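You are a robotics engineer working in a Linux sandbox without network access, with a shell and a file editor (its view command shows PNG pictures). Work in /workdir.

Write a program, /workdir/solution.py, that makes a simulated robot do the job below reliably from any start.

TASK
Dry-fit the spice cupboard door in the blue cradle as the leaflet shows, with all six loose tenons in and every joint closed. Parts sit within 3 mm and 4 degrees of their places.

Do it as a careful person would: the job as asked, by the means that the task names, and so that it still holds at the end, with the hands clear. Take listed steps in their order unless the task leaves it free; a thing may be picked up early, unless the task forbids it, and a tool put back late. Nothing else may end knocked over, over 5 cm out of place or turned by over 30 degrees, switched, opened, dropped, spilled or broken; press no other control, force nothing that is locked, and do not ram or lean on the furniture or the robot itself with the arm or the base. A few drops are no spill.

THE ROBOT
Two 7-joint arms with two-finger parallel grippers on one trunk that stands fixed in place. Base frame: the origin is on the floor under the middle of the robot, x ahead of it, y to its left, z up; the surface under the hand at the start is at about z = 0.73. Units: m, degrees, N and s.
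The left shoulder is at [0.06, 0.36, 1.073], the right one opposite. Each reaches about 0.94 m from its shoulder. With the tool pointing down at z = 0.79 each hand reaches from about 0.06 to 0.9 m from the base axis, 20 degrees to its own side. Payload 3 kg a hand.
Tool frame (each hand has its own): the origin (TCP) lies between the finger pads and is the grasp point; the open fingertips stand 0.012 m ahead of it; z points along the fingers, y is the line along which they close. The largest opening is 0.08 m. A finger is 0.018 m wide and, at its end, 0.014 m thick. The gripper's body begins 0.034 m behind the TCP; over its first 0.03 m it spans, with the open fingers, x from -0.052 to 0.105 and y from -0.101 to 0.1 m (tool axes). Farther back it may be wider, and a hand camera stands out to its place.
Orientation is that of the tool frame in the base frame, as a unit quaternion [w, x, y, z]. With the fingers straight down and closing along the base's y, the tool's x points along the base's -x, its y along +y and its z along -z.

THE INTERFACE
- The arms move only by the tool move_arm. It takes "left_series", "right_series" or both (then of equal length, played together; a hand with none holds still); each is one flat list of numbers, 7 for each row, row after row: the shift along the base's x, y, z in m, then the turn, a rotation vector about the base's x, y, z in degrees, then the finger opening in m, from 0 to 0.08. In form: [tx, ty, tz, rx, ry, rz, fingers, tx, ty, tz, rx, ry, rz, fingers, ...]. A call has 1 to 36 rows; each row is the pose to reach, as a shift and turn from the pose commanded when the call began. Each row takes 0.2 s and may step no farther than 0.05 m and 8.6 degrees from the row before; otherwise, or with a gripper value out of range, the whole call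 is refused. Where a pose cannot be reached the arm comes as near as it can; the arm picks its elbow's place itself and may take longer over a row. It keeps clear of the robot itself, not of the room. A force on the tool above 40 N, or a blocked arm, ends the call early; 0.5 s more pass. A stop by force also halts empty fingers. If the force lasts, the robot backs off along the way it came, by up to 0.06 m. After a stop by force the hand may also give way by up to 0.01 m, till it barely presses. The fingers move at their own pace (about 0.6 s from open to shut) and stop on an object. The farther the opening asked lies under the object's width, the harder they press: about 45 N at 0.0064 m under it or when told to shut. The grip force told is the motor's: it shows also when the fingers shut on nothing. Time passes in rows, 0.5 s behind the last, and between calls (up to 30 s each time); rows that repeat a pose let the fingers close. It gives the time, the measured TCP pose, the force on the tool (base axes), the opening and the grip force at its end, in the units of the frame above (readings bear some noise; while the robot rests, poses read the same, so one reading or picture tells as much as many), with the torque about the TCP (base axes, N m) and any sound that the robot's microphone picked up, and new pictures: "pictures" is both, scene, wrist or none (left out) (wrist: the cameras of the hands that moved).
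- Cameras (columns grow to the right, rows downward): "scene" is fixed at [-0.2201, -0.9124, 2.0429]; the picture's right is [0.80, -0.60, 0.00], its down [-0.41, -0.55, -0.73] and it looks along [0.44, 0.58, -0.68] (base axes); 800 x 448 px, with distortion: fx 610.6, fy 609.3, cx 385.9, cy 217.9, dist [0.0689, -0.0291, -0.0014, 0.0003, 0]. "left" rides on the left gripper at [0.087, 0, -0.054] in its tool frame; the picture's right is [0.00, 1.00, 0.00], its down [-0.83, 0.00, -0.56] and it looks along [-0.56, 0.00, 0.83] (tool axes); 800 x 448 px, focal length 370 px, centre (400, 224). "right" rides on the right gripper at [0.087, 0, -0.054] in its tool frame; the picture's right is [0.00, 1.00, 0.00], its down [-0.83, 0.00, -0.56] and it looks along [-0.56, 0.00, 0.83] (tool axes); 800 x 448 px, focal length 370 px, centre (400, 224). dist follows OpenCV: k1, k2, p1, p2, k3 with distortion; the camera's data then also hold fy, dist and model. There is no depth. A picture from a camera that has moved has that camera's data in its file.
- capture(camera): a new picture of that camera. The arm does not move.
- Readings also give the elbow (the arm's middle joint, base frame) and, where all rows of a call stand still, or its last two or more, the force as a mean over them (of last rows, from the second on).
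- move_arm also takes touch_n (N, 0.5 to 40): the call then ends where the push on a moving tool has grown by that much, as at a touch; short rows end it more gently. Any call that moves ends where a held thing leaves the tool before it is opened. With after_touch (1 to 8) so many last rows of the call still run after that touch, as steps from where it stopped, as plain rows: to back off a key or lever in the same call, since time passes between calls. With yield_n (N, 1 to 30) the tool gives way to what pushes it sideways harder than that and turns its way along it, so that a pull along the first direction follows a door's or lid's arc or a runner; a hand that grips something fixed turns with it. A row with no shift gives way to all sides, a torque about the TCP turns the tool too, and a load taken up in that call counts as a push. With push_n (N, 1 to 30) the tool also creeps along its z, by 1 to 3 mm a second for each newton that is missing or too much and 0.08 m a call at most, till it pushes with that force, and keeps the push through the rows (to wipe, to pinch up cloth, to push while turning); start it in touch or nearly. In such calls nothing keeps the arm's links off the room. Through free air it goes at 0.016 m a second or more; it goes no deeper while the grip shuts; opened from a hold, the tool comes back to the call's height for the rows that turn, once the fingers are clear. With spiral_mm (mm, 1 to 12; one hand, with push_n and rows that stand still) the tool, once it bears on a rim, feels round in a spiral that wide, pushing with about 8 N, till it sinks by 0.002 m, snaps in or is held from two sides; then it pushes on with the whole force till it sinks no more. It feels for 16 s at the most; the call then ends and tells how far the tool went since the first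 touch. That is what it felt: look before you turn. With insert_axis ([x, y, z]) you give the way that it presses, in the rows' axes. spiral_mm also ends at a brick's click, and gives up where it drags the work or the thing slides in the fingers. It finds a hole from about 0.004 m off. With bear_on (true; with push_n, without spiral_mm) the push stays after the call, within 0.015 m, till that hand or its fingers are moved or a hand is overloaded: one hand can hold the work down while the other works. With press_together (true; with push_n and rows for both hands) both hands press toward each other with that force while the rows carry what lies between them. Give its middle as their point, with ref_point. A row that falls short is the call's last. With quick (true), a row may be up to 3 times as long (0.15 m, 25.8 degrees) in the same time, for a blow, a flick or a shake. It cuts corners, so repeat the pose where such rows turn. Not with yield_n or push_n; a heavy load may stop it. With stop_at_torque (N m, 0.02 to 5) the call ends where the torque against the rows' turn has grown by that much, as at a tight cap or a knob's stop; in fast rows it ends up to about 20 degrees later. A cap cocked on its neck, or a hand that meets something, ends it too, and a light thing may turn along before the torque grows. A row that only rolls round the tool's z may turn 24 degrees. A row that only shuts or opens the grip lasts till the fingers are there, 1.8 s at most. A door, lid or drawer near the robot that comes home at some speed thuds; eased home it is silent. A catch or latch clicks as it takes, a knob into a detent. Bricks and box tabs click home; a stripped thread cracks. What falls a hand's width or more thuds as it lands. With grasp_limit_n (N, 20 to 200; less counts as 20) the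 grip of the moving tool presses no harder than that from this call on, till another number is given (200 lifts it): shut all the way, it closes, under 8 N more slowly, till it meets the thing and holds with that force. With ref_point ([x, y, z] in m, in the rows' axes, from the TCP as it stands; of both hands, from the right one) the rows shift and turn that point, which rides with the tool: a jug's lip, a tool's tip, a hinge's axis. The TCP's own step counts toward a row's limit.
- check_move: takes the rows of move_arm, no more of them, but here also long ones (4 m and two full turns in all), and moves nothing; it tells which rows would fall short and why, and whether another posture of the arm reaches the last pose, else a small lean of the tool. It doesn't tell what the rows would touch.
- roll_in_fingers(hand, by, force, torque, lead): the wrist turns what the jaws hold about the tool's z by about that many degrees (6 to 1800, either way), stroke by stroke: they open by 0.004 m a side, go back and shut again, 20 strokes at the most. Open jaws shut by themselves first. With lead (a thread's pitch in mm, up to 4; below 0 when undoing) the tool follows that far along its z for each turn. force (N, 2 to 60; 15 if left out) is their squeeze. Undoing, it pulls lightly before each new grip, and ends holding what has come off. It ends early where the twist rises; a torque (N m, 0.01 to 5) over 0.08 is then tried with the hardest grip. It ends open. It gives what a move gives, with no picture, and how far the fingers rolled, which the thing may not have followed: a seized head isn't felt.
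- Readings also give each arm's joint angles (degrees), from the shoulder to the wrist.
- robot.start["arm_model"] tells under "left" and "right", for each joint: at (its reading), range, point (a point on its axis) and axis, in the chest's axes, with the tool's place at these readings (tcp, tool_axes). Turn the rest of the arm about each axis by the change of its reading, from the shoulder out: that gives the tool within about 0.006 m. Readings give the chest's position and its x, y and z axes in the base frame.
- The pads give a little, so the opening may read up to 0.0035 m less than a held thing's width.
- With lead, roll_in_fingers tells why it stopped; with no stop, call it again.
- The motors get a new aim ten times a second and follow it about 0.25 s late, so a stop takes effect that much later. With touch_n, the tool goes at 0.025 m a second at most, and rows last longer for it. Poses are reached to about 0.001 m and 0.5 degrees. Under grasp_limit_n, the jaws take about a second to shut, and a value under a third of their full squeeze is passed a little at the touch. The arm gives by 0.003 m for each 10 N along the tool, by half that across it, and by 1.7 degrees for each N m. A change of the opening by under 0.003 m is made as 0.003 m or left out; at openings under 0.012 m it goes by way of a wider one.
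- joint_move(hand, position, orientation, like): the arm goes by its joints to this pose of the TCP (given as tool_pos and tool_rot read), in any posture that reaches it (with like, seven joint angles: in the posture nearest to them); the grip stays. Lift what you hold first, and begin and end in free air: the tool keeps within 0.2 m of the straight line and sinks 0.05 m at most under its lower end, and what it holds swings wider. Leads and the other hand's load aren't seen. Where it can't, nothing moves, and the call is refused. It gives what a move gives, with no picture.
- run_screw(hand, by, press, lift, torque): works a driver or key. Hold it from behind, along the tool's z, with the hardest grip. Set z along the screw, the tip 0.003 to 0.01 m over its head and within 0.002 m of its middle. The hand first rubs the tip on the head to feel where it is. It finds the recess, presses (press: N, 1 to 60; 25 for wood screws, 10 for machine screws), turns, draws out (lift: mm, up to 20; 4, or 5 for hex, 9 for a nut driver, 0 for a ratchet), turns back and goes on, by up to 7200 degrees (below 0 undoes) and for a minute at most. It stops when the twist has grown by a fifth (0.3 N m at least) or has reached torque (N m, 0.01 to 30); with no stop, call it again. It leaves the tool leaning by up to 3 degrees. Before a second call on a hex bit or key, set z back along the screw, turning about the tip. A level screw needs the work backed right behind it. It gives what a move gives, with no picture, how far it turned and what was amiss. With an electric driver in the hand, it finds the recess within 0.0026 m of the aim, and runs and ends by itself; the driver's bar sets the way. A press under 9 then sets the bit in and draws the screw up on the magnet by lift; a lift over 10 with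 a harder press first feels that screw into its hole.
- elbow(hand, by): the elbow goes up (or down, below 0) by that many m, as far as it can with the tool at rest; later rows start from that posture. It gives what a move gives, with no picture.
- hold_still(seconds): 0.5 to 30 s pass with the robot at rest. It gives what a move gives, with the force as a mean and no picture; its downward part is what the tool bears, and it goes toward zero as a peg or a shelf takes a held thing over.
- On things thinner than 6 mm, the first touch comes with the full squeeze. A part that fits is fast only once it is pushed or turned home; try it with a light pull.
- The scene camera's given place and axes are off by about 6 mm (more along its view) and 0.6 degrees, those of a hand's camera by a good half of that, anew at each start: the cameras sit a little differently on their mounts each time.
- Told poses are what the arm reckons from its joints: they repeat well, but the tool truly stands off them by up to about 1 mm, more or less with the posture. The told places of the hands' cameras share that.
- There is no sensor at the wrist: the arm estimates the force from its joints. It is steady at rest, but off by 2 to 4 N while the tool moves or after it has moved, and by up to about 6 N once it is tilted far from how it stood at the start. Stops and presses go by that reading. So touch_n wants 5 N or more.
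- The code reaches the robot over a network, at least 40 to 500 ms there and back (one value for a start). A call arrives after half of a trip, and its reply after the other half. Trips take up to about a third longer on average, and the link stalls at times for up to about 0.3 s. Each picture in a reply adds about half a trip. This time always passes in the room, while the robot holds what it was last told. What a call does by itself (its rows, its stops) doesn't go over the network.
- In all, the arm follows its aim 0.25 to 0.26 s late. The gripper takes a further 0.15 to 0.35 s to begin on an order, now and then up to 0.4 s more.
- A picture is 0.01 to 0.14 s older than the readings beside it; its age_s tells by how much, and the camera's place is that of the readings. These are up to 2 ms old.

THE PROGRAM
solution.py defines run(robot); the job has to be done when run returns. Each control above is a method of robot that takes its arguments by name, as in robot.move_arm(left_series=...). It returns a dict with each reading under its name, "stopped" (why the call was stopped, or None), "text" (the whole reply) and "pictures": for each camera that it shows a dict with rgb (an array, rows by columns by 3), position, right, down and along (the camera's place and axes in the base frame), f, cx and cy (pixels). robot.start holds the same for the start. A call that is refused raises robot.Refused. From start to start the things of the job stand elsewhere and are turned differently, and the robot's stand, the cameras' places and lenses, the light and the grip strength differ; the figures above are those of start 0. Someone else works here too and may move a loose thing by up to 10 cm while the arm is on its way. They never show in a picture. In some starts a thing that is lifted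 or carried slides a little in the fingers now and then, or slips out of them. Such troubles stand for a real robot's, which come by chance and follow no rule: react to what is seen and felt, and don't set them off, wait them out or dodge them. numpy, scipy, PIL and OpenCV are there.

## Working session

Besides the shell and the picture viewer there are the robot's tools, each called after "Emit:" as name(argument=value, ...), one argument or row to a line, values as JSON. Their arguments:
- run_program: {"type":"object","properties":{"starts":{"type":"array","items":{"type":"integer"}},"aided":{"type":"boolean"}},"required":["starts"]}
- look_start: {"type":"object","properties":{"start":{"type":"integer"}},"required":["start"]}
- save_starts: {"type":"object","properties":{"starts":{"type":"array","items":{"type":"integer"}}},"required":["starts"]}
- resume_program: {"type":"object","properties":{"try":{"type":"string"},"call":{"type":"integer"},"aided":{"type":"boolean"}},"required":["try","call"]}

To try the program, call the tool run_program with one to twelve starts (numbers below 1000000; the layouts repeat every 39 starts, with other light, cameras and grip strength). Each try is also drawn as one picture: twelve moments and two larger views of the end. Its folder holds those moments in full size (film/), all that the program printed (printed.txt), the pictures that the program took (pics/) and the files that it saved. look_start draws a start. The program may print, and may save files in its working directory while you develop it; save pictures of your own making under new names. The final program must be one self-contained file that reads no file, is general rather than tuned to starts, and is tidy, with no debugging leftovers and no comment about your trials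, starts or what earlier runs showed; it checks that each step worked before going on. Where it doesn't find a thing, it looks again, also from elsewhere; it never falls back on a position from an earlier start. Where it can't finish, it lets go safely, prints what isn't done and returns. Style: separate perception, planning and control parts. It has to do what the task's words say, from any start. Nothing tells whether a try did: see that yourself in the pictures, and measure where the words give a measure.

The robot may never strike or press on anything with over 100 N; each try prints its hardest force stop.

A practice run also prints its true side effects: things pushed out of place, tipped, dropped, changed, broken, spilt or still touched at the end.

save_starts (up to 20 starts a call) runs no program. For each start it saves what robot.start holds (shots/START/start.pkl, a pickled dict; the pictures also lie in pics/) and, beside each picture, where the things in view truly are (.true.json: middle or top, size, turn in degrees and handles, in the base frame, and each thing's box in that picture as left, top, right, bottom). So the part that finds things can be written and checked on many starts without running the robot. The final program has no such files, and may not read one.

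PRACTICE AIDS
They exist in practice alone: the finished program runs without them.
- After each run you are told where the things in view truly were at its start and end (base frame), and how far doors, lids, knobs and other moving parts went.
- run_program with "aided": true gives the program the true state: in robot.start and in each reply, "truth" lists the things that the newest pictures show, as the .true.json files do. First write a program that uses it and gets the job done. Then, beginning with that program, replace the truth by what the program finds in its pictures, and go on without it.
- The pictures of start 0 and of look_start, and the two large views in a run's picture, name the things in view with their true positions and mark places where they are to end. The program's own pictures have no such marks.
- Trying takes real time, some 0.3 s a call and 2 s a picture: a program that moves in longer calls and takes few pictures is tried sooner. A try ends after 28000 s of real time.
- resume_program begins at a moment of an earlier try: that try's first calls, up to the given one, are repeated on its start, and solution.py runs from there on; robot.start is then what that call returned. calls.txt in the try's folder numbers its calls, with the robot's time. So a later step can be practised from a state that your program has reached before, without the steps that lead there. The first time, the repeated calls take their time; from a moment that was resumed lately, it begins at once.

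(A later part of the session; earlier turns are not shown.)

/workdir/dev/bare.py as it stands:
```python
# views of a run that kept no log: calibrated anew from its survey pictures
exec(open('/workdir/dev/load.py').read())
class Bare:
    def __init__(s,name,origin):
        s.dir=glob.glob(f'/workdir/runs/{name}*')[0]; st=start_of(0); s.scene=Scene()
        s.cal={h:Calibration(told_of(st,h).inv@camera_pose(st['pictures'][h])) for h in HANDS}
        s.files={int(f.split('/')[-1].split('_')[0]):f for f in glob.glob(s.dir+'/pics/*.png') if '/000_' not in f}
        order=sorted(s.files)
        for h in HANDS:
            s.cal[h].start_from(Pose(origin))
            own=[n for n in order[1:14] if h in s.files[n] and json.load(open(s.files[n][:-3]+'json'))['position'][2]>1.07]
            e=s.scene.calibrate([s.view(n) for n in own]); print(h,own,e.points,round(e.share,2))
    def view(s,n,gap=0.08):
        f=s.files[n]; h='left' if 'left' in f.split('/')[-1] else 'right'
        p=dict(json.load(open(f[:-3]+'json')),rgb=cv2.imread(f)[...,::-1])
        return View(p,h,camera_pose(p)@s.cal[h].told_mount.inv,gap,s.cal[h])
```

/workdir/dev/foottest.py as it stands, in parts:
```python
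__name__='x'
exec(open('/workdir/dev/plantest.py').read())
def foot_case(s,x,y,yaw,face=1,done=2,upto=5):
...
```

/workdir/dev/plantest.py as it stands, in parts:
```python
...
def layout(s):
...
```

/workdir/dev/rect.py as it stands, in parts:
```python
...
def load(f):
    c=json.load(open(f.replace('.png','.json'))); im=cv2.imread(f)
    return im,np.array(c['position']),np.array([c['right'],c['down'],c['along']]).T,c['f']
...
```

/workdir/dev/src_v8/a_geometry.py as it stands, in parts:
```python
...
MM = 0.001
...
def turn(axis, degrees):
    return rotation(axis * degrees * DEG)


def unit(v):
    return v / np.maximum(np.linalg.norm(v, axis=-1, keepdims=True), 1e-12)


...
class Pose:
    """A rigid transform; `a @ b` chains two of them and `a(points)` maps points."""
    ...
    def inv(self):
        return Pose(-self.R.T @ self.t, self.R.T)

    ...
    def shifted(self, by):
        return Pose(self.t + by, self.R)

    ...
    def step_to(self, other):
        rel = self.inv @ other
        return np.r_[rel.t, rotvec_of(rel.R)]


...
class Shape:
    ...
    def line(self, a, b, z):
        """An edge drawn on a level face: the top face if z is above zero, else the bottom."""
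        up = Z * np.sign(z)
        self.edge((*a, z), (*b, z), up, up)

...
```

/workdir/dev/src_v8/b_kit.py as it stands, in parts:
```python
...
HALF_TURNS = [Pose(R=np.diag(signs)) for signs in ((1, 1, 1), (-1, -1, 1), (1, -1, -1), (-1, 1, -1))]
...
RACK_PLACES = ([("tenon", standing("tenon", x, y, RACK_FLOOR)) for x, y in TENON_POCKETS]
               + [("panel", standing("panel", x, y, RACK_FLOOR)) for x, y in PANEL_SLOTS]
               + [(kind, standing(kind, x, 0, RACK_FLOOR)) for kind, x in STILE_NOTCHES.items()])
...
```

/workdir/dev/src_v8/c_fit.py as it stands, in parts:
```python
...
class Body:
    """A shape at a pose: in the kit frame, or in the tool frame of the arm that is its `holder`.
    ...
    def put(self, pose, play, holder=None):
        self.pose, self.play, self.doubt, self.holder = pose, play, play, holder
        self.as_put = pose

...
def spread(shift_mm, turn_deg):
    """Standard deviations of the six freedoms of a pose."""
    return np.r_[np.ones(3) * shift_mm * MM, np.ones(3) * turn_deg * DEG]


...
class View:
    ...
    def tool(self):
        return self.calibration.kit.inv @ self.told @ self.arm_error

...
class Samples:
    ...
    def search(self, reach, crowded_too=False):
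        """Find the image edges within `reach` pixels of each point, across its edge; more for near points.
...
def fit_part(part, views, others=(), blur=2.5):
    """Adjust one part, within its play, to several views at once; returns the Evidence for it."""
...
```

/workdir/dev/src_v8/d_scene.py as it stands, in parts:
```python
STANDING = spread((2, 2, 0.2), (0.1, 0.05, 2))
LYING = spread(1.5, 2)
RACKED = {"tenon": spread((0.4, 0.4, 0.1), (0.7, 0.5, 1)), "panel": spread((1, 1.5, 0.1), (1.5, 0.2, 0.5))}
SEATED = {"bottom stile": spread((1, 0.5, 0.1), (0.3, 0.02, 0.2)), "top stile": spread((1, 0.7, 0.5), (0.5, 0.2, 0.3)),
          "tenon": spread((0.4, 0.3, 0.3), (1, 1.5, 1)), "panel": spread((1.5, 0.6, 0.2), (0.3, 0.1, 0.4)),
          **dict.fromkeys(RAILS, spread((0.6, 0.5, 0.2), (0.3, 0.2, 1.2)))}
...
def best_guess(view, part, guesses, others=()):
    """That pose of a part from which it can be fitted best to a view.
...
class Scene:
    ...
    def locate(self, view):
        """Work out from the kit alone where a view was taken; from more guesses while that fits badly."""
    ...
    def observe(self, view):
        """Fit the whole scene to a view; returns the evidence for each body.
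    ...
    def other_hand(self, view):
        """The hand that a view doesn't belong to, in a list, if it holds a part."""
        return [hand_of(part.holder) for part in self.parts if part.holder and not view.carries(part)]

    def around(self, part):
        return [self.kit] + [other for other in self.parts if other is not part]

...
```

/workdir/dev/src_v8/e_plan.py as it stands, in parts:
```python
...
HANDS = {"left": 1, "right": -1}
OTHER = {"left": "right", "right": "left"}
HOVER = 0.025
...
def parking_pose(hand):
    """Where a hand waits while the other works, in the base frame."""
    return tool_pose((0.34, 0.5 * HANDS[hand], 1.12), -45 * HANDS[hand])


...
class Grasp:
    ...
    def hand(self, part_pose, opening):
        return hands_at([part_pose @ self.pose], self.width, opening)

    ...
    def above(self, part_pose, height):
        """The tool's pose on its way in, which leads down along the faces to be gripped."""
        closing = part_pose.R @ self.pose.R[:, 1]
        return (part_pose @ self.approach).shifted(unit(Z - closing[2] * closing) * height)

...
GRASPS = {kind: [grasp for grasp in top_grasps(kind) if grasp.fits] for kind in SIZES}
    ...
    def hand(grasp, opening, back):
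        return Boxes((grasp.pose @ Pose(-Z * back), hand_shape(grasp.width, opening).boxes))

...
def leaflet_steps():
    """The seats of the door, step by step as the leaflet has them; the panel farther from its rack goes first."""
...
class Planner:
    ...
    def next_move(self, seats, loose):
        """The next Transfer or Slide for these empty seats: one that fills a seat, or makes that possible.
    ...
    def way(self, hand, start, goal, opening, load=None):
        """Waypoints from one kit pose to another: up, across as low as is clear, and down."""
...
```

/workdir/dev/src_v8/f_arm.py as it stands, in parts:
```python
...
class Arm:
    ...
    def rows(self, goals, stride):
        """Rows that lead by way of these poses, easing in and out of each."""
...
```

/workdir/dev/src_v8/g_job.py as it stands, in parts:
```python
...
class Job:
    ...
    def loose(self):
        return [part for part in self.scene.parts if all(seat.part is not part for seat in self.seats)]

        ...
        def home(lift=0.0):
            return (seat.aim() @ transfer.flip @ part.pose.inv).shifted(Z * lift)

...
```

View /workdir/v/t.png

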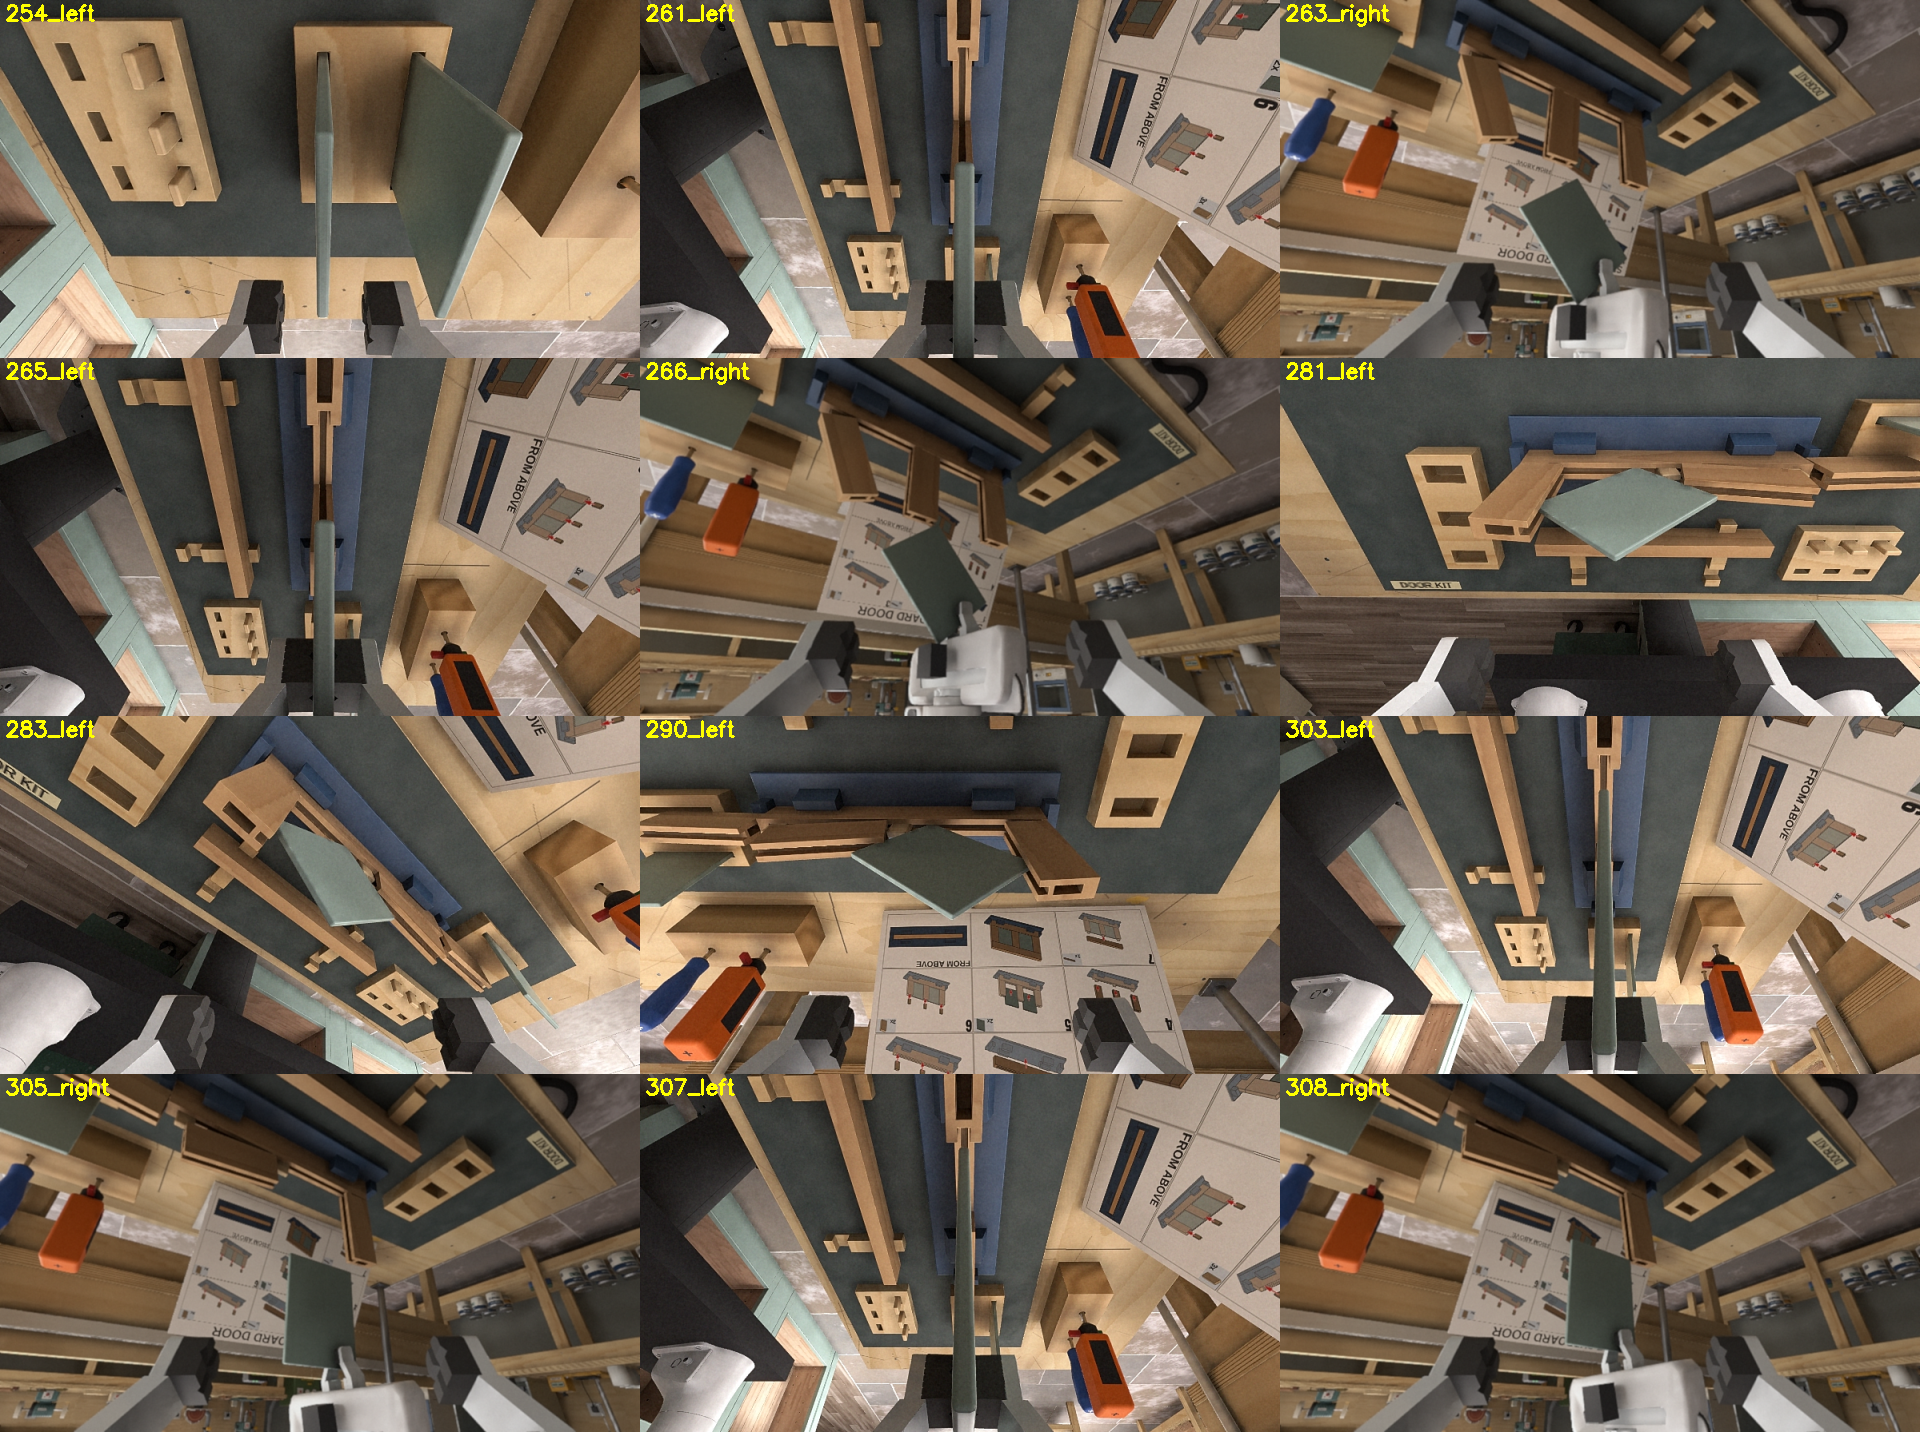

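```bash
cd /workdir; export OMP_NUM_THREADS=1 OPENBLAS_NUM_THREADS=1; grep -n "class Evidence" -A36 src/c_fit.py; cat > /tmp/t.py <<'EOF'
import pickle,glob,collections,numpy as np
D=collections.defaultdict(list); S=collections.defaultdict(list)
for d in sorted(glob.glob('/workdir/runs/035_*')+glob.glob('/workdir/runs/02[5-9]_*')):
    try: L=pickle.load(open(d+'/log.pkl','rb'))
    except Exception: continue
    for l in L['looks']:
        held=any(a[3] for a in l['after'])
        for a,e in zip(l['after'],l['evidence']):
            if a[3] and e: D[a[0],'own' if a[3][0]==l['hand'] else 'watched'].append((e[1]/max(e[0],1),e[0],d[-12:],l['call']))
            elif e and 'rail' in a[0] and abs(a[1][0][0])<0.005 and abs(a[1][0][2]-0.1195)<0.004 and e[0]>=12: S['held' if held else 'free'].append((e[1]/e[0],e[0],d[-12:],l['call']))
for k,v in list(D.items())+list(S.items()):
    v.sort(); sh=np.array([x[0] for x in v if x[1]>=12]); print(k,len(v),'few',sum(x[1]<12 for x in v),'pts',np.percentile([x[1] for x in v],[1,50]),'share',np.percentile(sh,[0,1,5,50]).round(2),[(round(x[0],2),)+x[1:] for x in v if x[1]>=12][:3])
EOF
python3 /tmp/t.py
```

```text
292:class Evidence:
293-    """How many edge points of a body should show, and how many of them do."""
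294-
295-    def __init__(self, points=0, agreeing=0):
296-        self.points, self.agreeing = int(points), int(agreeing)
297-
298-    def __add__(self, other):
299-        return Evidence(self.points + other.points, self.agreeing + other.agreeing)
300-
301-    @property
302-    def share(self):
303-        return self.agreeing / max(self.points, 1)
304-
305-    @property
306-    def weight(self):
307-        return self.agreeing - 0.5 * self.points
308-
309-    @property
310-    def confirms(self):
311-        return self.points >= 12 and self.share >= 0.55
312-
313-    @property
314-    def proves(self):
315-        return self.points >= 40 and self.share >= 0.66
316-
317-    @property
318-    def denies(self):
319-        return self.points >= 30 and self.share < 0.35
320-
321-
322-def narrowing(blur):
323-    """Two rounds of ever smaller distances, in pixels, within which edges are matched."""
324-    return np.geomspace(blur, 1.2, 7), np.geomspace(1.2, 0.6, 5)
325-
326-
327-def fit_view(view, bodies, loose=(), others=(), calibrate=False, blur=2.5):
328-    """Adjust the view and those of the bodies that are `loose` till their edges match the picture.
('top stile', 'own') 92 few 0 pts [136.46 218.  ] share [0.99 0.99 0.99 1.  ] [(0.99, 203, '028_start247', 585), (0.99, 216, '028_start237', 490), (0.99, 216, '028_start237', 492)]
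('top stile', 'watched') 84 few 0 pts [118.64 160.  ] share [0.8  0.81 0.87 0.95] [(0.8, 131, '028_start247', 583), (0.82, 125, '028_start247', 586), (0.84, 180, '027_start268', 423)]
('bottom stile', 'own') 72 few 0 pts [393.85 445.  ] share [0.99 0.99 0.99 1.  ] [(0.99, 449, '027_start268', 37), (0.99, 445, '035_start301', 39), (0.99, 447, '035_start307', 43)]
('tenon', 'own') 553 few 0 pts [25.04 64.  ] share [0.31 0.69 0.8  0.96] [(0.31, 67, '028_start247', 139), (0.37, 94, '028_start247', 141), (0.65, 49, '028_start250', 388)]
('end rail', 'own') 154 few 0 pts [165.59 212.5 ] share [0.43 0.66 0.94 0.99] [(0.43, 286, '028_start250', 233), (0.46, 284, '028_start250', 235), (0.84, 231, '028_start243', 271)]
('twin rail', 'own') 85 few 0 pts [242.84 323.  ] share [0.92 0.93 0.94 0.98] [(0.93, 280, '035_start307', 210), (0.93, 324, '027_start238', 189), (0.93, 328, '028_start248', 213)]
('panel', 'watched') 156 few 0 pts [119.55 143.  ] share [0.55 0.63 0.66 0.75] [(0.55, 152, '028_start245', 338), (0.62, 130, '028_start245', 364), (0.64, 131, '028_start243', 396)]
free 1089 few 0 pts [14.88 98.  ] share [0.33 0.62 0.77 0.96] [(0.33, 12, '028_start248', 176), (0.38, 77, '028_start237', 417), (0.46, 35, '027_start265', 502)]
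held 1484 few 0 pts [13.  77.5] share [0.   0.17 0.42 0.86] [(0.0, 18, '035_start294', 226), (0.0, 22, '027_start263', 315), (0.0, 22, '027_start265', 310)]
```

```bash
cd /workdir; export OMP_NUM_THREADS=1 OPENBLAS_NUM_THREADS=1; cat > dev/sw338.py <<'EOF'
exec(open('/workdir/dev/bare.py').read())
b=Bare('041_start338',np.array([0.685,0.16,0.739])); sc=b.scene
seats=[s for st in leaflet_steps() for s in st]
def scene(nown,nwatch):
    sc.parts=[Body(s.kind,s.pose,SEATED[s.kind]) for s in seats[:7]]+[Body(k,p,RACKED.get(k,STANDING)) for k,p in RACK_PLACES if k=='top stile' or k=='panel' and p.t[0]>0 or k=='tenon' and p.t[0]>-0.15]
    v0=b.view(254,0.028); sc.locate(v0); rack=[p for k,p in RACK_PLACES if k=='panel'][0]
    g=min(((g,f) for g in GRASPS['panel'] for f in HALF_TURNS[:2]),key=lambda gf:np.linalg.norm(gf[0].above(rack@gf[1],0.045).step_to(v0.tool)/spread(1,1)))[0]
    vo=b.view(nown,0.005); sc.locate(vo); holder=types.SimpleNamespace(hand='left',tool=vo.tool,gap=0.005)
    part=Body('panel',g.pose.inv,g.play,holder); sc.parts.append(part); return g,part,b.view(nwatch)
EOF
cat > /tmp/t.py <<'EOF'
exec(open('/workdir/dev/sw338.py').read())
for no,nw in ((261,263),(265,266)):
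    g,part,v=scene(no,nw); print('grasp',g.pose.t*1000,g.pose.lean)
    ev=sc.observe(v); print('narrow',ev[part].points,round(ev[part].share,2),part.as_put.step_to(part.pose)/spread(1,1))
    down=unit(-part.holder.tool.R[2]*(1,0,1)); t0=time.time()
    G=[(Pose(down*slide,turn(Y,sw))@part.as_put,0) for slide in np.arange(0,0.026,2*MM) for sw in range(-45,46,2)]
    part.pose=best_guess(v,part,G,sc.other_hand(v)); part.doubt=part.play; e=fit_part(part,[v],sc.other_hand(v)); print('wide',e.points,round(e.share,2),part.as_put.step_to(part.pose)/spread(1,1),'%.1fs'%(time.time()-t0), 'in tool',(part.pose@part.as_put.inv).t*1000)
EOF
python3 /tmp/t.py; grep -n "def fit_part" -A22 src/c_fit.py
```

```text
left [8, 10, 13, 16, 19, 21] 5720 0.88
right [28, 30, 33, 36, 38] 4800 0.86
grasp [ 0.  0. 55.] 180.0
narrow 124 0.14 [-1.12 -0.02 -0.63  0.01 -0.25  0.09]
wide 129 0.81 [ 36.61   0.19  12.91  -0.11 -40.17   0.04] 1.1s in tool [-1.13  0.28  0.06]
grasp [ 0.  0. 55.] 180.0
narrow 116 0.16 [-7.26 -0.04 -8.37 -0.02  7.63 -0.01]
wide 125 0.75 [ 36.13   0.4   12.81  -0.12 -39.53  -0.04] 1.1s in tool [-1.12  0.51 -0.23]
370:def fit_part(part, views, others=(), blur=2.5):
371-    """Adjust one part, within its play, to several views at once; returns the Evidence for it."""
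372-    prior, information = part.pose, np.diag(part.play ** -2)
373-    for schedule in narrowing(blur):
374-        sets = [Samples(view, [part], others) for view in views]
375-        sets = [samples for samples in sets if samples.search(2.5 * schedule[0])]
376-        for width in schedule:
377-            stiffness, pull = information, -information @ prior.step_to(part.pose)
378-            for samples in sets:
379-                J = samples.jacobian(samples.points(), samples.view.to_camera(part))
380-                misses, trust = samples.match(width)
381-                weighted = J.T * trust * samples.weights()
382-                stiffness, pull = stiffness + weighted @ J, pull + weighted @ misses
383-            part.pose = part.pose.nudged(np.linalg.solve(stiffness, pull))
384-    return sum((samples.evidence()[part] for samples in sets), Evidence())
```

```bash
cd /workdir; export OMP_NUM_THREADS=1 OPENBLAS_NUM_THREADS=1; cat > /tmp/t.py <<'EOF'
exec(open('/workdir/dev/sw338.py').read())
g,part,v=scene(261,263); sc.parts.remove(part)
for n in (252,254,261,263,265,266):
    w=b.view(n); sc.locate(w); print(n,'tool',w.tool.t*1000,round(w.tool.lean),round(w.tool.yaw))
ev=sc.observe(v)
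for p in sc.parts[4:7]:
    q=Body(p.kind,p.pose,LYING*2); e=fit_part(q,[v],sc.around(p),6); print(p.kind,ev[p].points,round(ev[p].share,2),'free fit',e.points,round(e.share,2),p.as_put.step_to(q.pose)/spread(1,1))
im=cv2.imread(b.files[263])[0:260,150:560]; im2=cv2.imread(b.files[252]); 
cv2.imwrite('/workdir/v/t.png',np.hstack([cv2.resize(im,(int(410*448/260*1.3),int(448*1.3)),interpolation=cv2.INTER_CUBIC),cv2.resize(im2,(1040,582))]))
EOF
python3 /tmp/t.py; awk '$1>=196 && $1<=230 {printf "%s:%s%s ", $1,$2,($4=="joint_move"?"J":"")}' runs/041_start338/calls.txt
```

```text
left [8, 10, 13, 16, 19, 21] 5720 0.88
right [28, 30, 33, 36, 38] 4800 0.86
252 tool [ -0.89   0.9  223.29] 180 90
254 tool [ -10.28 -289.99  173.37] 180 90
261 tool [ -0.15  69.88 331.64] 179 90
263 tool [-240.63  -97.5   402.76] 154 -145
265 tool [ -0.09  69.91 310.56] 180 90
266 tool [-240.71  -97.66  402.69] 154 -145
end rail 102 0.86 free fit 110 0.89 [ 1.18 -1.9  -6.74 -6.28 -6.06 -2.04]
twin rail 51 0.78 free fit 37 0.86 [ 0.51 -0.92  0.79 -1.32 -0.53  0.3 ]
end rail 117 0.32 free fit 81 0.36 [ 3.16  0.84  4.38  0.08 -7.14 14.24]
196:409.5 197:411.3 198:416.3 199:417.2 200:420.4 201:421.4 202:424.3 203:425.9 204:426.9 205:427.9 206:428.9 207:430.1 208:431.9 209:433.2 210:435.0 211:436.0 212:437.0 213:438.0 214:439.4 215:441.3 216:442.2 217:445.8 218:446.8 219:449.3 220:450.7 221:452.5 222:454.5 223:457.9 224:458.9 225:463.6 226:464.5 227:467.3 228:468.3 229:469.6 230:472.4 
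```

View /workdir/v/t.png

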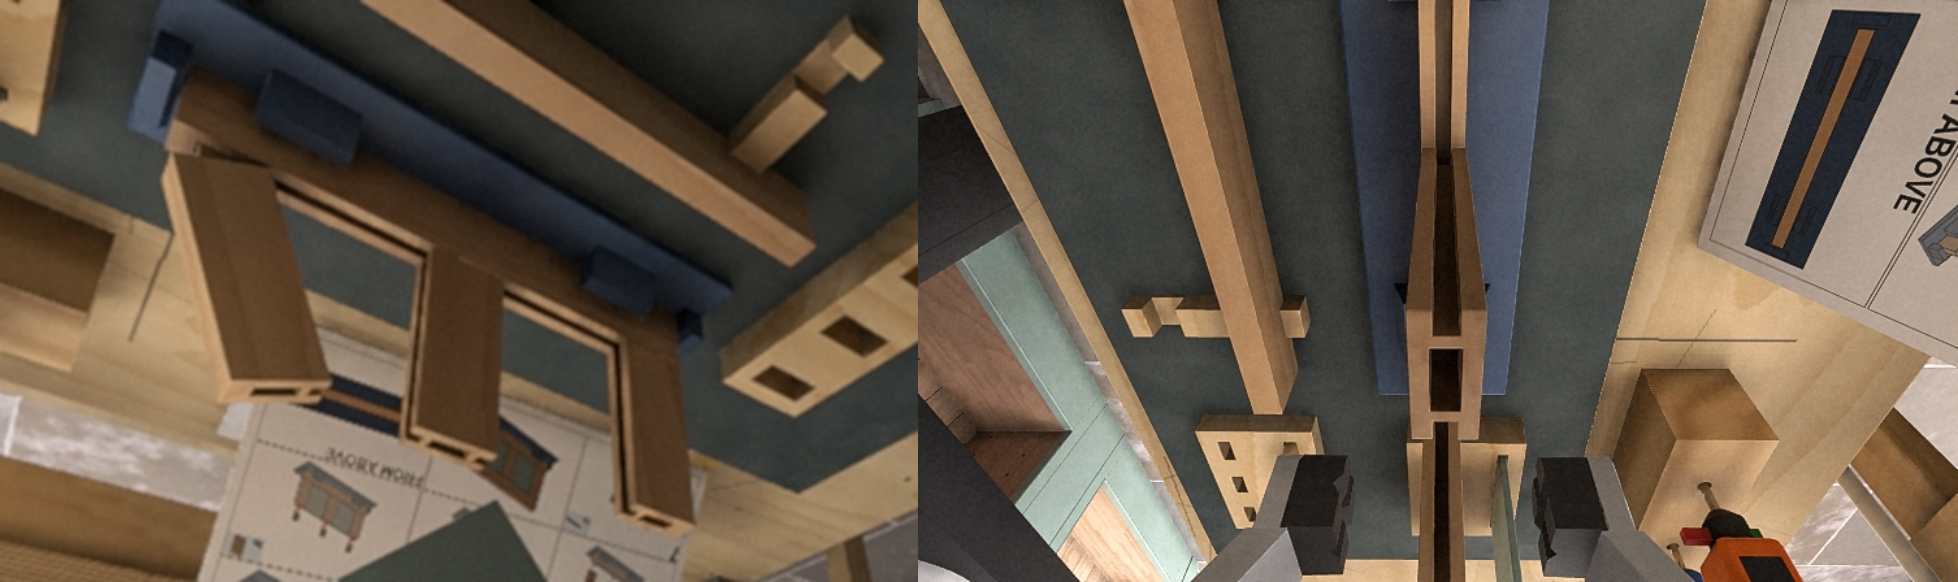

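```bash
cd /workdir; export OMP_NUM_THREADS=1 OPENBLAS_NUM_THREADS=1; cat > /tmp/t.py <<'EOF'
__name__='x'
exec(open('/workdir/dev/plantest.py').read())
org,sc,pl=layout(26); loose=list(sc.parts); steps=leaflet_steps()
for seat in [q for step in steps[:3] for q in step]:
    p=[p for p in loose if p.kind==seat.kind][0]; loose.remove(p); seat.part=p; p.put(seat.pose,SEATED[p.kind])
t=pl.next_move(steps[3],loose); print(t.hand,t.cost,t.grasp.pose.t,t.part.pose.t)
start=(t.part.pose@t.grasp.pose).shifted(Z*0.035); goal=(t.seat.pose@t.flip@t.grasp.pose).shifted(Z*(t.seat.depth+HOVER))
t.part.put(t.grasp.pose.inv,t.grasp.play,types.SimpleNamespace(tool=start))
W=pl.way(t.hand,start,goal,0.006,t.part); r=pl.reaches[t.hand]
def spare(pose):
    z=pose.R[:,2]; hub=pose.t+org-r.hand_length*z-r.shoulder; fore=hub
    for _ in range(2):
        o=unit(fore-(fore@z)*z); w=hub-r.wrist_offset*o; s=np.linalg.norm(w); a=unit(w); al=(r.upper_arm**2-r.forearm**2+s*s)/(2*s); fore=w-al*a-np.sqrt(max(r.upper_arm**2-al*al,0))*unit(Z-a[2]*a)
    return round((r.upper_arm+r.forearm-s)*1000,1)
for p in [start,*W]: print(p.t*1000,round(p.yaw),spare(p))
print(r.upper_arm,r.forearm,r.hand_length,r.wrist_offset)
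import glob
for d in sorted(glob.glob('/workdir/runs/0*/log.pkl')):
    s=int(d.split('start')[1].split('/')[0])
    if s%39==26: print(d)
EOF
python3 /tmp/t.py
```

```text
left 1.8995176428512714 [0.   0.   0.06] [-0.01 -0.29  0.07]
[ -10. -290.  163.] 90 20.1
[ -10. -290.  346.] 90 -12.5
[  0.   70.5 346. ] 90 127.0
[  0.   70.5 331. ] 90 132.4
0.3265973055614513 0.39275135900465064 0.20693715999999998 0.08800738725088021
/workdir/runs/013_start104/log.pkl
/workdir/runs/035_start299/log.pkl
```

```bash
cd /workdir; export OMP_NUM_THREADS=1 OPENBLAS_NUM_THREADS=1; cat > dev/waytest.py <<'EOF'
__name__='x'
exec(open('/workdir/dev/plantest.py').read())
def spare(r,org,pose):
    z=pose.R[:,2]; hub=pose.t+org-r.hand_length*z-r.shoulder; fore=hub
    for _ in range(2):
        o=unit(fore-(fore@z)*z); w=hub-r.wrist_offset*o; s=np.linalg.norm(w); a=unit(w); al=(r.upper_arm**2-r.forearm**2+s*s)/(2*s); fore=w-al*a-np.sqrt(max(r.upper_arm**2-al*al,0))*unit(Z-a[2]*a)
    return (r.upper_arm+r.forearm-s)*1000
for s in (map(int,sys.argv[1:]) if len(sys.argv)>1 else range(39)):
    org,sc,pl=layout(s); loose=list(sc.parts); out=[]; kit=Pose(org); at={h:kit.inv@parking_pose(h) for h in HANDS}; n=0
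    for step in leaflet_steps():
        for _ in range(10):
            seats=[x for x in step if x.part is None]
            if not seats: break
            t=pl.next_move(seats,loose); n+=1
            if t is None: out.append('FAIL '+seats[0].name); break
            r=pl.reaches[t.hand]; at[OTHER[t.hand]]=kit.inv@parking_pose(OTHER[t.hand])
            def worst(start,W,tag):
                P=[start,*W]; m=min(spare(r,org,kit.inv@q) for a,b in zip(P,P[1:]) for q in r.line(kit@a,kit@b,np.linspace(0,1,6)))
                if m<12: out.append('%s%s:%s %.0f'%(tag,t.hand[0],t.seat.name,m))
            worst(at[t.hand],pl.way(t.hand,at[t.hand],t.grasp.above(t.part.pose,0.045),t.opening),'E')
            start=(t.part.pose@t.grasp.pose).shifted(Z*0.035); home=t.seat.pose@t.flip@t.grasp.pose
            t.part.put(t.grasp.pose.inv,t.grasp.play,types.SimpleNamespace(tool=start))
            worst(start,pl.way(t.hand,start,home.shifted(Z*(t.seat.depth+HOVER)),t.grasp.width,t.part),'L')
            t.part.put(t.seat.pose,SEATED[t.part.kind] if t.seat.depth else STANDING); at[t.hand]=home.shifted(Z*0.055)
            if t.seat in step: t.seat.part=t.part; loose.remove(t.part)
    print(s,n,out,flush=True) if out or n>13 else None
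EOF
timeout 570 python3 dev/waytest.py
```

```text
1 14 []
2 13 ['Ll:right rail -7']
4 14 []
5 16 ['Lr:right panel -1']
7 14 []
10 13 ['Ll:left panel -18']
17 13 ['Ll:left panel -28']
18 15 []
22 13 ['Ll:left panel -13']
23 14 []
24 14 []
25 14 []
26 13 ['Ll:left panel -13']
27 14 []
29 14 []
30 13 ['Ll:left panel -12']
31 15 ['Ll:a free spot 3']
33 13 ['Ll:right rail -7']
34 16 ['Lr:left panel 12', 'Lr:right panel -1']
35 13 ['Ll:left panel -18']
37 13 ['Ll:left panel -18']
38 14 []
```

```bash
cd /workdir; cat > /tmp/t.py <<'EOF'
import pickle,glob,numpy as np,collections
np.set_printoptions(precision=0,suppress=True)
n=0
for d in sorted(glob.glob('/workdir/runs/035_*')+glob.glob('/workdir/runs/02[5-9]_*')):
    try: L=pickle.load(open(d+'/log.pkl','rb'))
    except Exception: continue
    prev=L['start']
    for i,(name,kw,r) in enumerate(L['calls']):
        k=[k for k in kw if k.endswith('_series')]
        if k and not r.get('stopped'):
            h=k[0][:-7]; rows=np.reshape(kw[k[0]],(-1,7)); moved=np.array(r[h+'_tool_pos'])-prev[h+'_tool_pos']; miss=np.linalg.norm(moved-rows[-1,:3])
            if miss>0.03:
                n+=1; t=[l for l in r['text'].split('\n') if 'row' in l or 'reach' in l]
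                print(d[-12:],i+1,h,len(rows),'moved',moved*1000,'of',rows[-1,:3]*1000,'gap %.0f'%(r[h+'_finger_gap']*1000),'%.1fs'%(r['clock']-prev['clock']),str(t)[:230] if n<3 else '')
        prev=r
EOF
python3 /tmp/t.py | head -30
```

```text
026_start226 1 right 19 moved [-206. -174.   70.] of [-395. -468.  131.] gap 40 924.1s []
027_start265 163 left 24 moved [ 0.  0. -0.] of [  68.  -23. -135.] gap 7 1.0s ['left hand out of reach, approached as far as the arm can: row 1 (row 1: the arm is stretched; short by 0.004 m and 4.0 degrees)']
027_start265 164 left 24 moved [-0.  2. -3.] of [  86.  -30. -135.] gap 7 1.2s 
027_start268 330 right 23 moved [113. 266. 182.] of [125. 293. 167.] gap 7 4.9s 
027_start268 331 right 3 moved [ 0.  0. -0.] of [ 12.  27. -15.] gap 7 1.1s 
028_start236 249 left 7 moved [-1. -1. -1.] of [   4.  -11. -120.] gap 20 1.8s 
029_start248 1 right 1 moved [-263. -163.  131.] of [ 0. -0.  0.] gap 80 238.2s 
035_start299 251 left 24 moved [ -2.   2. 152.] of [ 12. 361. 168.] gap 6 2.1s 
```

```bash
cd /workdir; cat > /tmp/t.py <<'EOF'
import pickle,glob,numpy as np,collections,re
np.set_printoptions(precision=0,suppress=True)
C=collections.Counter(); tot=0
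for d in sorted(glob.glob('/workdir/runs/03[57]_*')+glob.glob('/workdir/runs/02[0-9]_*')+glob.glob('/workdir/runs/01[89]_*')):
    try: L=pickle.load(open(d+'/log.pkl','rb'))
    except Exception: continue
    prev=L['start']; tot+=1
    for i,(name,kw,r) in enumerate(L['calls']):
        k=[k for k in kw if k.endswith('_series')]
        if k and not r.get('stopped'):
            h=k[0][:-7]; rows=np.reshape(kw[k[0]],(-1,7)); moved=np.array(r[h+'_tool_pos'])-prev[h+'_tool_pos']; miss=np.linalg.norm(moved-rows[-1,:3])
            t=[l for l in r['text'].split('\n') if re.search(r'\brow|reach|short',l)]
            if t:
                C[re.sub(r'[-\d.]+','#',t[0].replace(h,'H'))[:150]]+=1
                print(d[-12:],i+1,h[0],len(rows),'miss %.0f'%(miss*1000),re.sub(r'.*can: ','',t[0])[:110])
        prev=r
print(tot,'runs'); [print(v,k) for k,v in C.items()]; print([k for k in r if not k.startswith(('left','right'))])
EOF
python3 /tmp/t.py | tail -45 | cut -c1-200
```

```text
018_start161 202 r 24 miss 134 row 20 (row 20: the arm is stretched; short by 0.007 m and 0.0 degrees)
018_start161 405 l 17 miss 101 row 12 (row 12: the arm is stretched; short by 0.008 m and 2.0 degrees)
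018_start190 557 l 24 miss 17 row 23 (row 23: joint 1 at its end (1 is at the shoulder); short by 0.01 m and 2.0 degrees)
018_start190 635 l 24 miss 44 row 22 (row 22: joint 1 at its end (1 is at the shoulder); short by 0.01 m and 2.0 degrees)
019_start190 434 l 16 miss 101 row 11 (row 11: the arm is stretched; short by 0.008 m and 1.0 degrees)
019_start197 284 l 9 miss 120 row 3 (row 3: the arm is stretched; short by 0.01 m and 2.0 degrees)
019_start198 341 r 17 miss 41 row 15 (row 15: the arm would meet the other arm; short by 0.026 m and 1.0 degrees)
019_start198 342 r 3 miss 41 row 1 (row 1: the arm would meet the other arm; short by 0.01 m and 1.0 degrees)
019_start201 212 l 21 miss 681 row 4 (row 4: the arm is stretched; short by 0.014 m and 0.0 degrees)
019_start206 53 l 24 miss 169 row 18 (row 18: the arm is stretched; short by 0.006 m and 0.0 degrees)
022_start211 248 l 24 miss 44 row 22 (row 22: the arm is stretched; short by 0.009 m and 2.0 degrees)
022_start211 310 l 24 miss 40 row 21 (row 21: the arm is stretched; short by 0.003 m and 1.0 degrees)
022_start211 390 l 24 miss 44 row 22 (row 22: the arm is stretched; short by 0.009 m and 2.0 degrees)
022_start211 453 l 24 miss 38 row 22 (row 22: the arm is stretched; short by 0.01 m and 2.0 degrees)
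022_start211 501 l 24 miss 44 row 22 (row 22: the arm is stretched; short by 0.01 m and 2.0 degrees)
022_start211 564 l 24 miss 38 row 22 (row 22: the arm is stretched; short by 0.011 m and 2.0 degrees)
022_start213 184 l 24 miss 49 row 10 (row 10: the arm is stretched; short by 0.004 m and 5.0 degrees)
022_start213 185 l 24 miss 256 row 1 (row 1: the arm is stretched; short by 0.003 m and 3.0 degrees)
022_start213 187 l 24 miss 184 row 4 (row 4: the arm is stretched; short by 0.005 m and 3.0 degrees)
022_start213 196 r 21 miss 96 row 16 (row 16: the arm is stretched; short by 0.009 m and 0.0 degrees)
022_start217 388 l 24 miss 208 row 17 (row 17: the arm is stretched; short by 0.012 m and 1.0 degrees)
022_start218 198 l 24 miss 17 row 22 (row 22: the arm is stretched; short by 0.004 m and 1.0 degrees)
022_start218 357 l 24 miss 43 row 18 (row 18: joint 1 at its end (1 is at the shoulder); short by 0.009 m and 5.0 degrees)
022_start218 359 l 7 miss 33 row 3 (row 3: joint 1 at its end (1 is at the shoulder); short by 0.007 m and 4.0 degrees)
022_start218 511 l 24 miss 17 row 22 (row 22: the arm is stretched; short by 0.004 m and 1.0 degrees)
022_start220 257 r 21 miss 98 row 16 (row 16: the arm is stretched; short by 0.01 m and 0.0 degrees)
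022_start220 315 r 21 miss 98 row 16 (row 16: the arm is stretched; short by 0.009 m and 1.0 degrees)
022_start220 353 l 24 miss 38 row 22 (row 22: the arm is stretched; short by 0.011 m and 2.0 degrees)
022_start220 419 l 4 miss 7 row 4 (row 4: the arm is stretched; short by 0.007 m and 0.0 degrees)
022_start220 420 l 1 miss 6 row 1 (row 1: the arm is stretched; short by 0.006 m and 0.0 degrees)
022_start220 423 l 21 miss 746 row 3 (row 3: the arm is stretched; short by 0.009 m and 0.0 degrees)
022_start220 527 r 21 miss 97 row 16 (row 16: the arm is stretched; short by 0.009 m and 1.0 degrees)
022_start220 847 r 21 miss 97 row 16 (row 16: the arm is stretched; short by 0.01 m and 1.0 degrees)
027_start265 162 l 24 miss 19 row 21 (row 21: the arm is stretched; short by 0.007 m and 6.0 degrees)
027_start265 163 l 24 miss 153 row 1 (row 1: the arm is stretched; short by 0.004 m and 4.0 degrees)
027_start265 164 l 24 miss 161 row 2 (row 2: the arm is stretched; short by 0.006 m and 3.0 degrees)
027_start268 330 r 23 miss 33 row 19 (row 19: joint 1 at its end (1 is at the shoulder); short by 0.019 m and 0.0 degrees)
027_start268 331 r 3 miss 33 row 1 (row 1: joint 1 at its end (1 is at the shoulder); short by 0.008 m and 0.0 degrees)
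028_start236 249 l 7 miss 120 row 1 (row 1: the arm is stretched; short by 0.011 m and 0.0 degrees)
035_start299 251 l 24 miss 359 row 7 (row 7: the arm is stretched; short by 0.021 m and 0.0 degrees)
77 runs
32 H hand out of reach, approached as far as the arm can: row # (row #: the arm is stretched; short by # m and # degrees)
6 H hand out of reach, approached as far as the arm can: row # (row #: joint # at its end (# is at the shoulder); short by # m and # degrees)
2 H hand out of reach, approached as far as the arm can: row # (row #: the arm would meet the other arm; short by # m and # degrees)
['stopped', 'text', 'clock', 'chest position', 'chest axes', 'truth', 'pictures']
```

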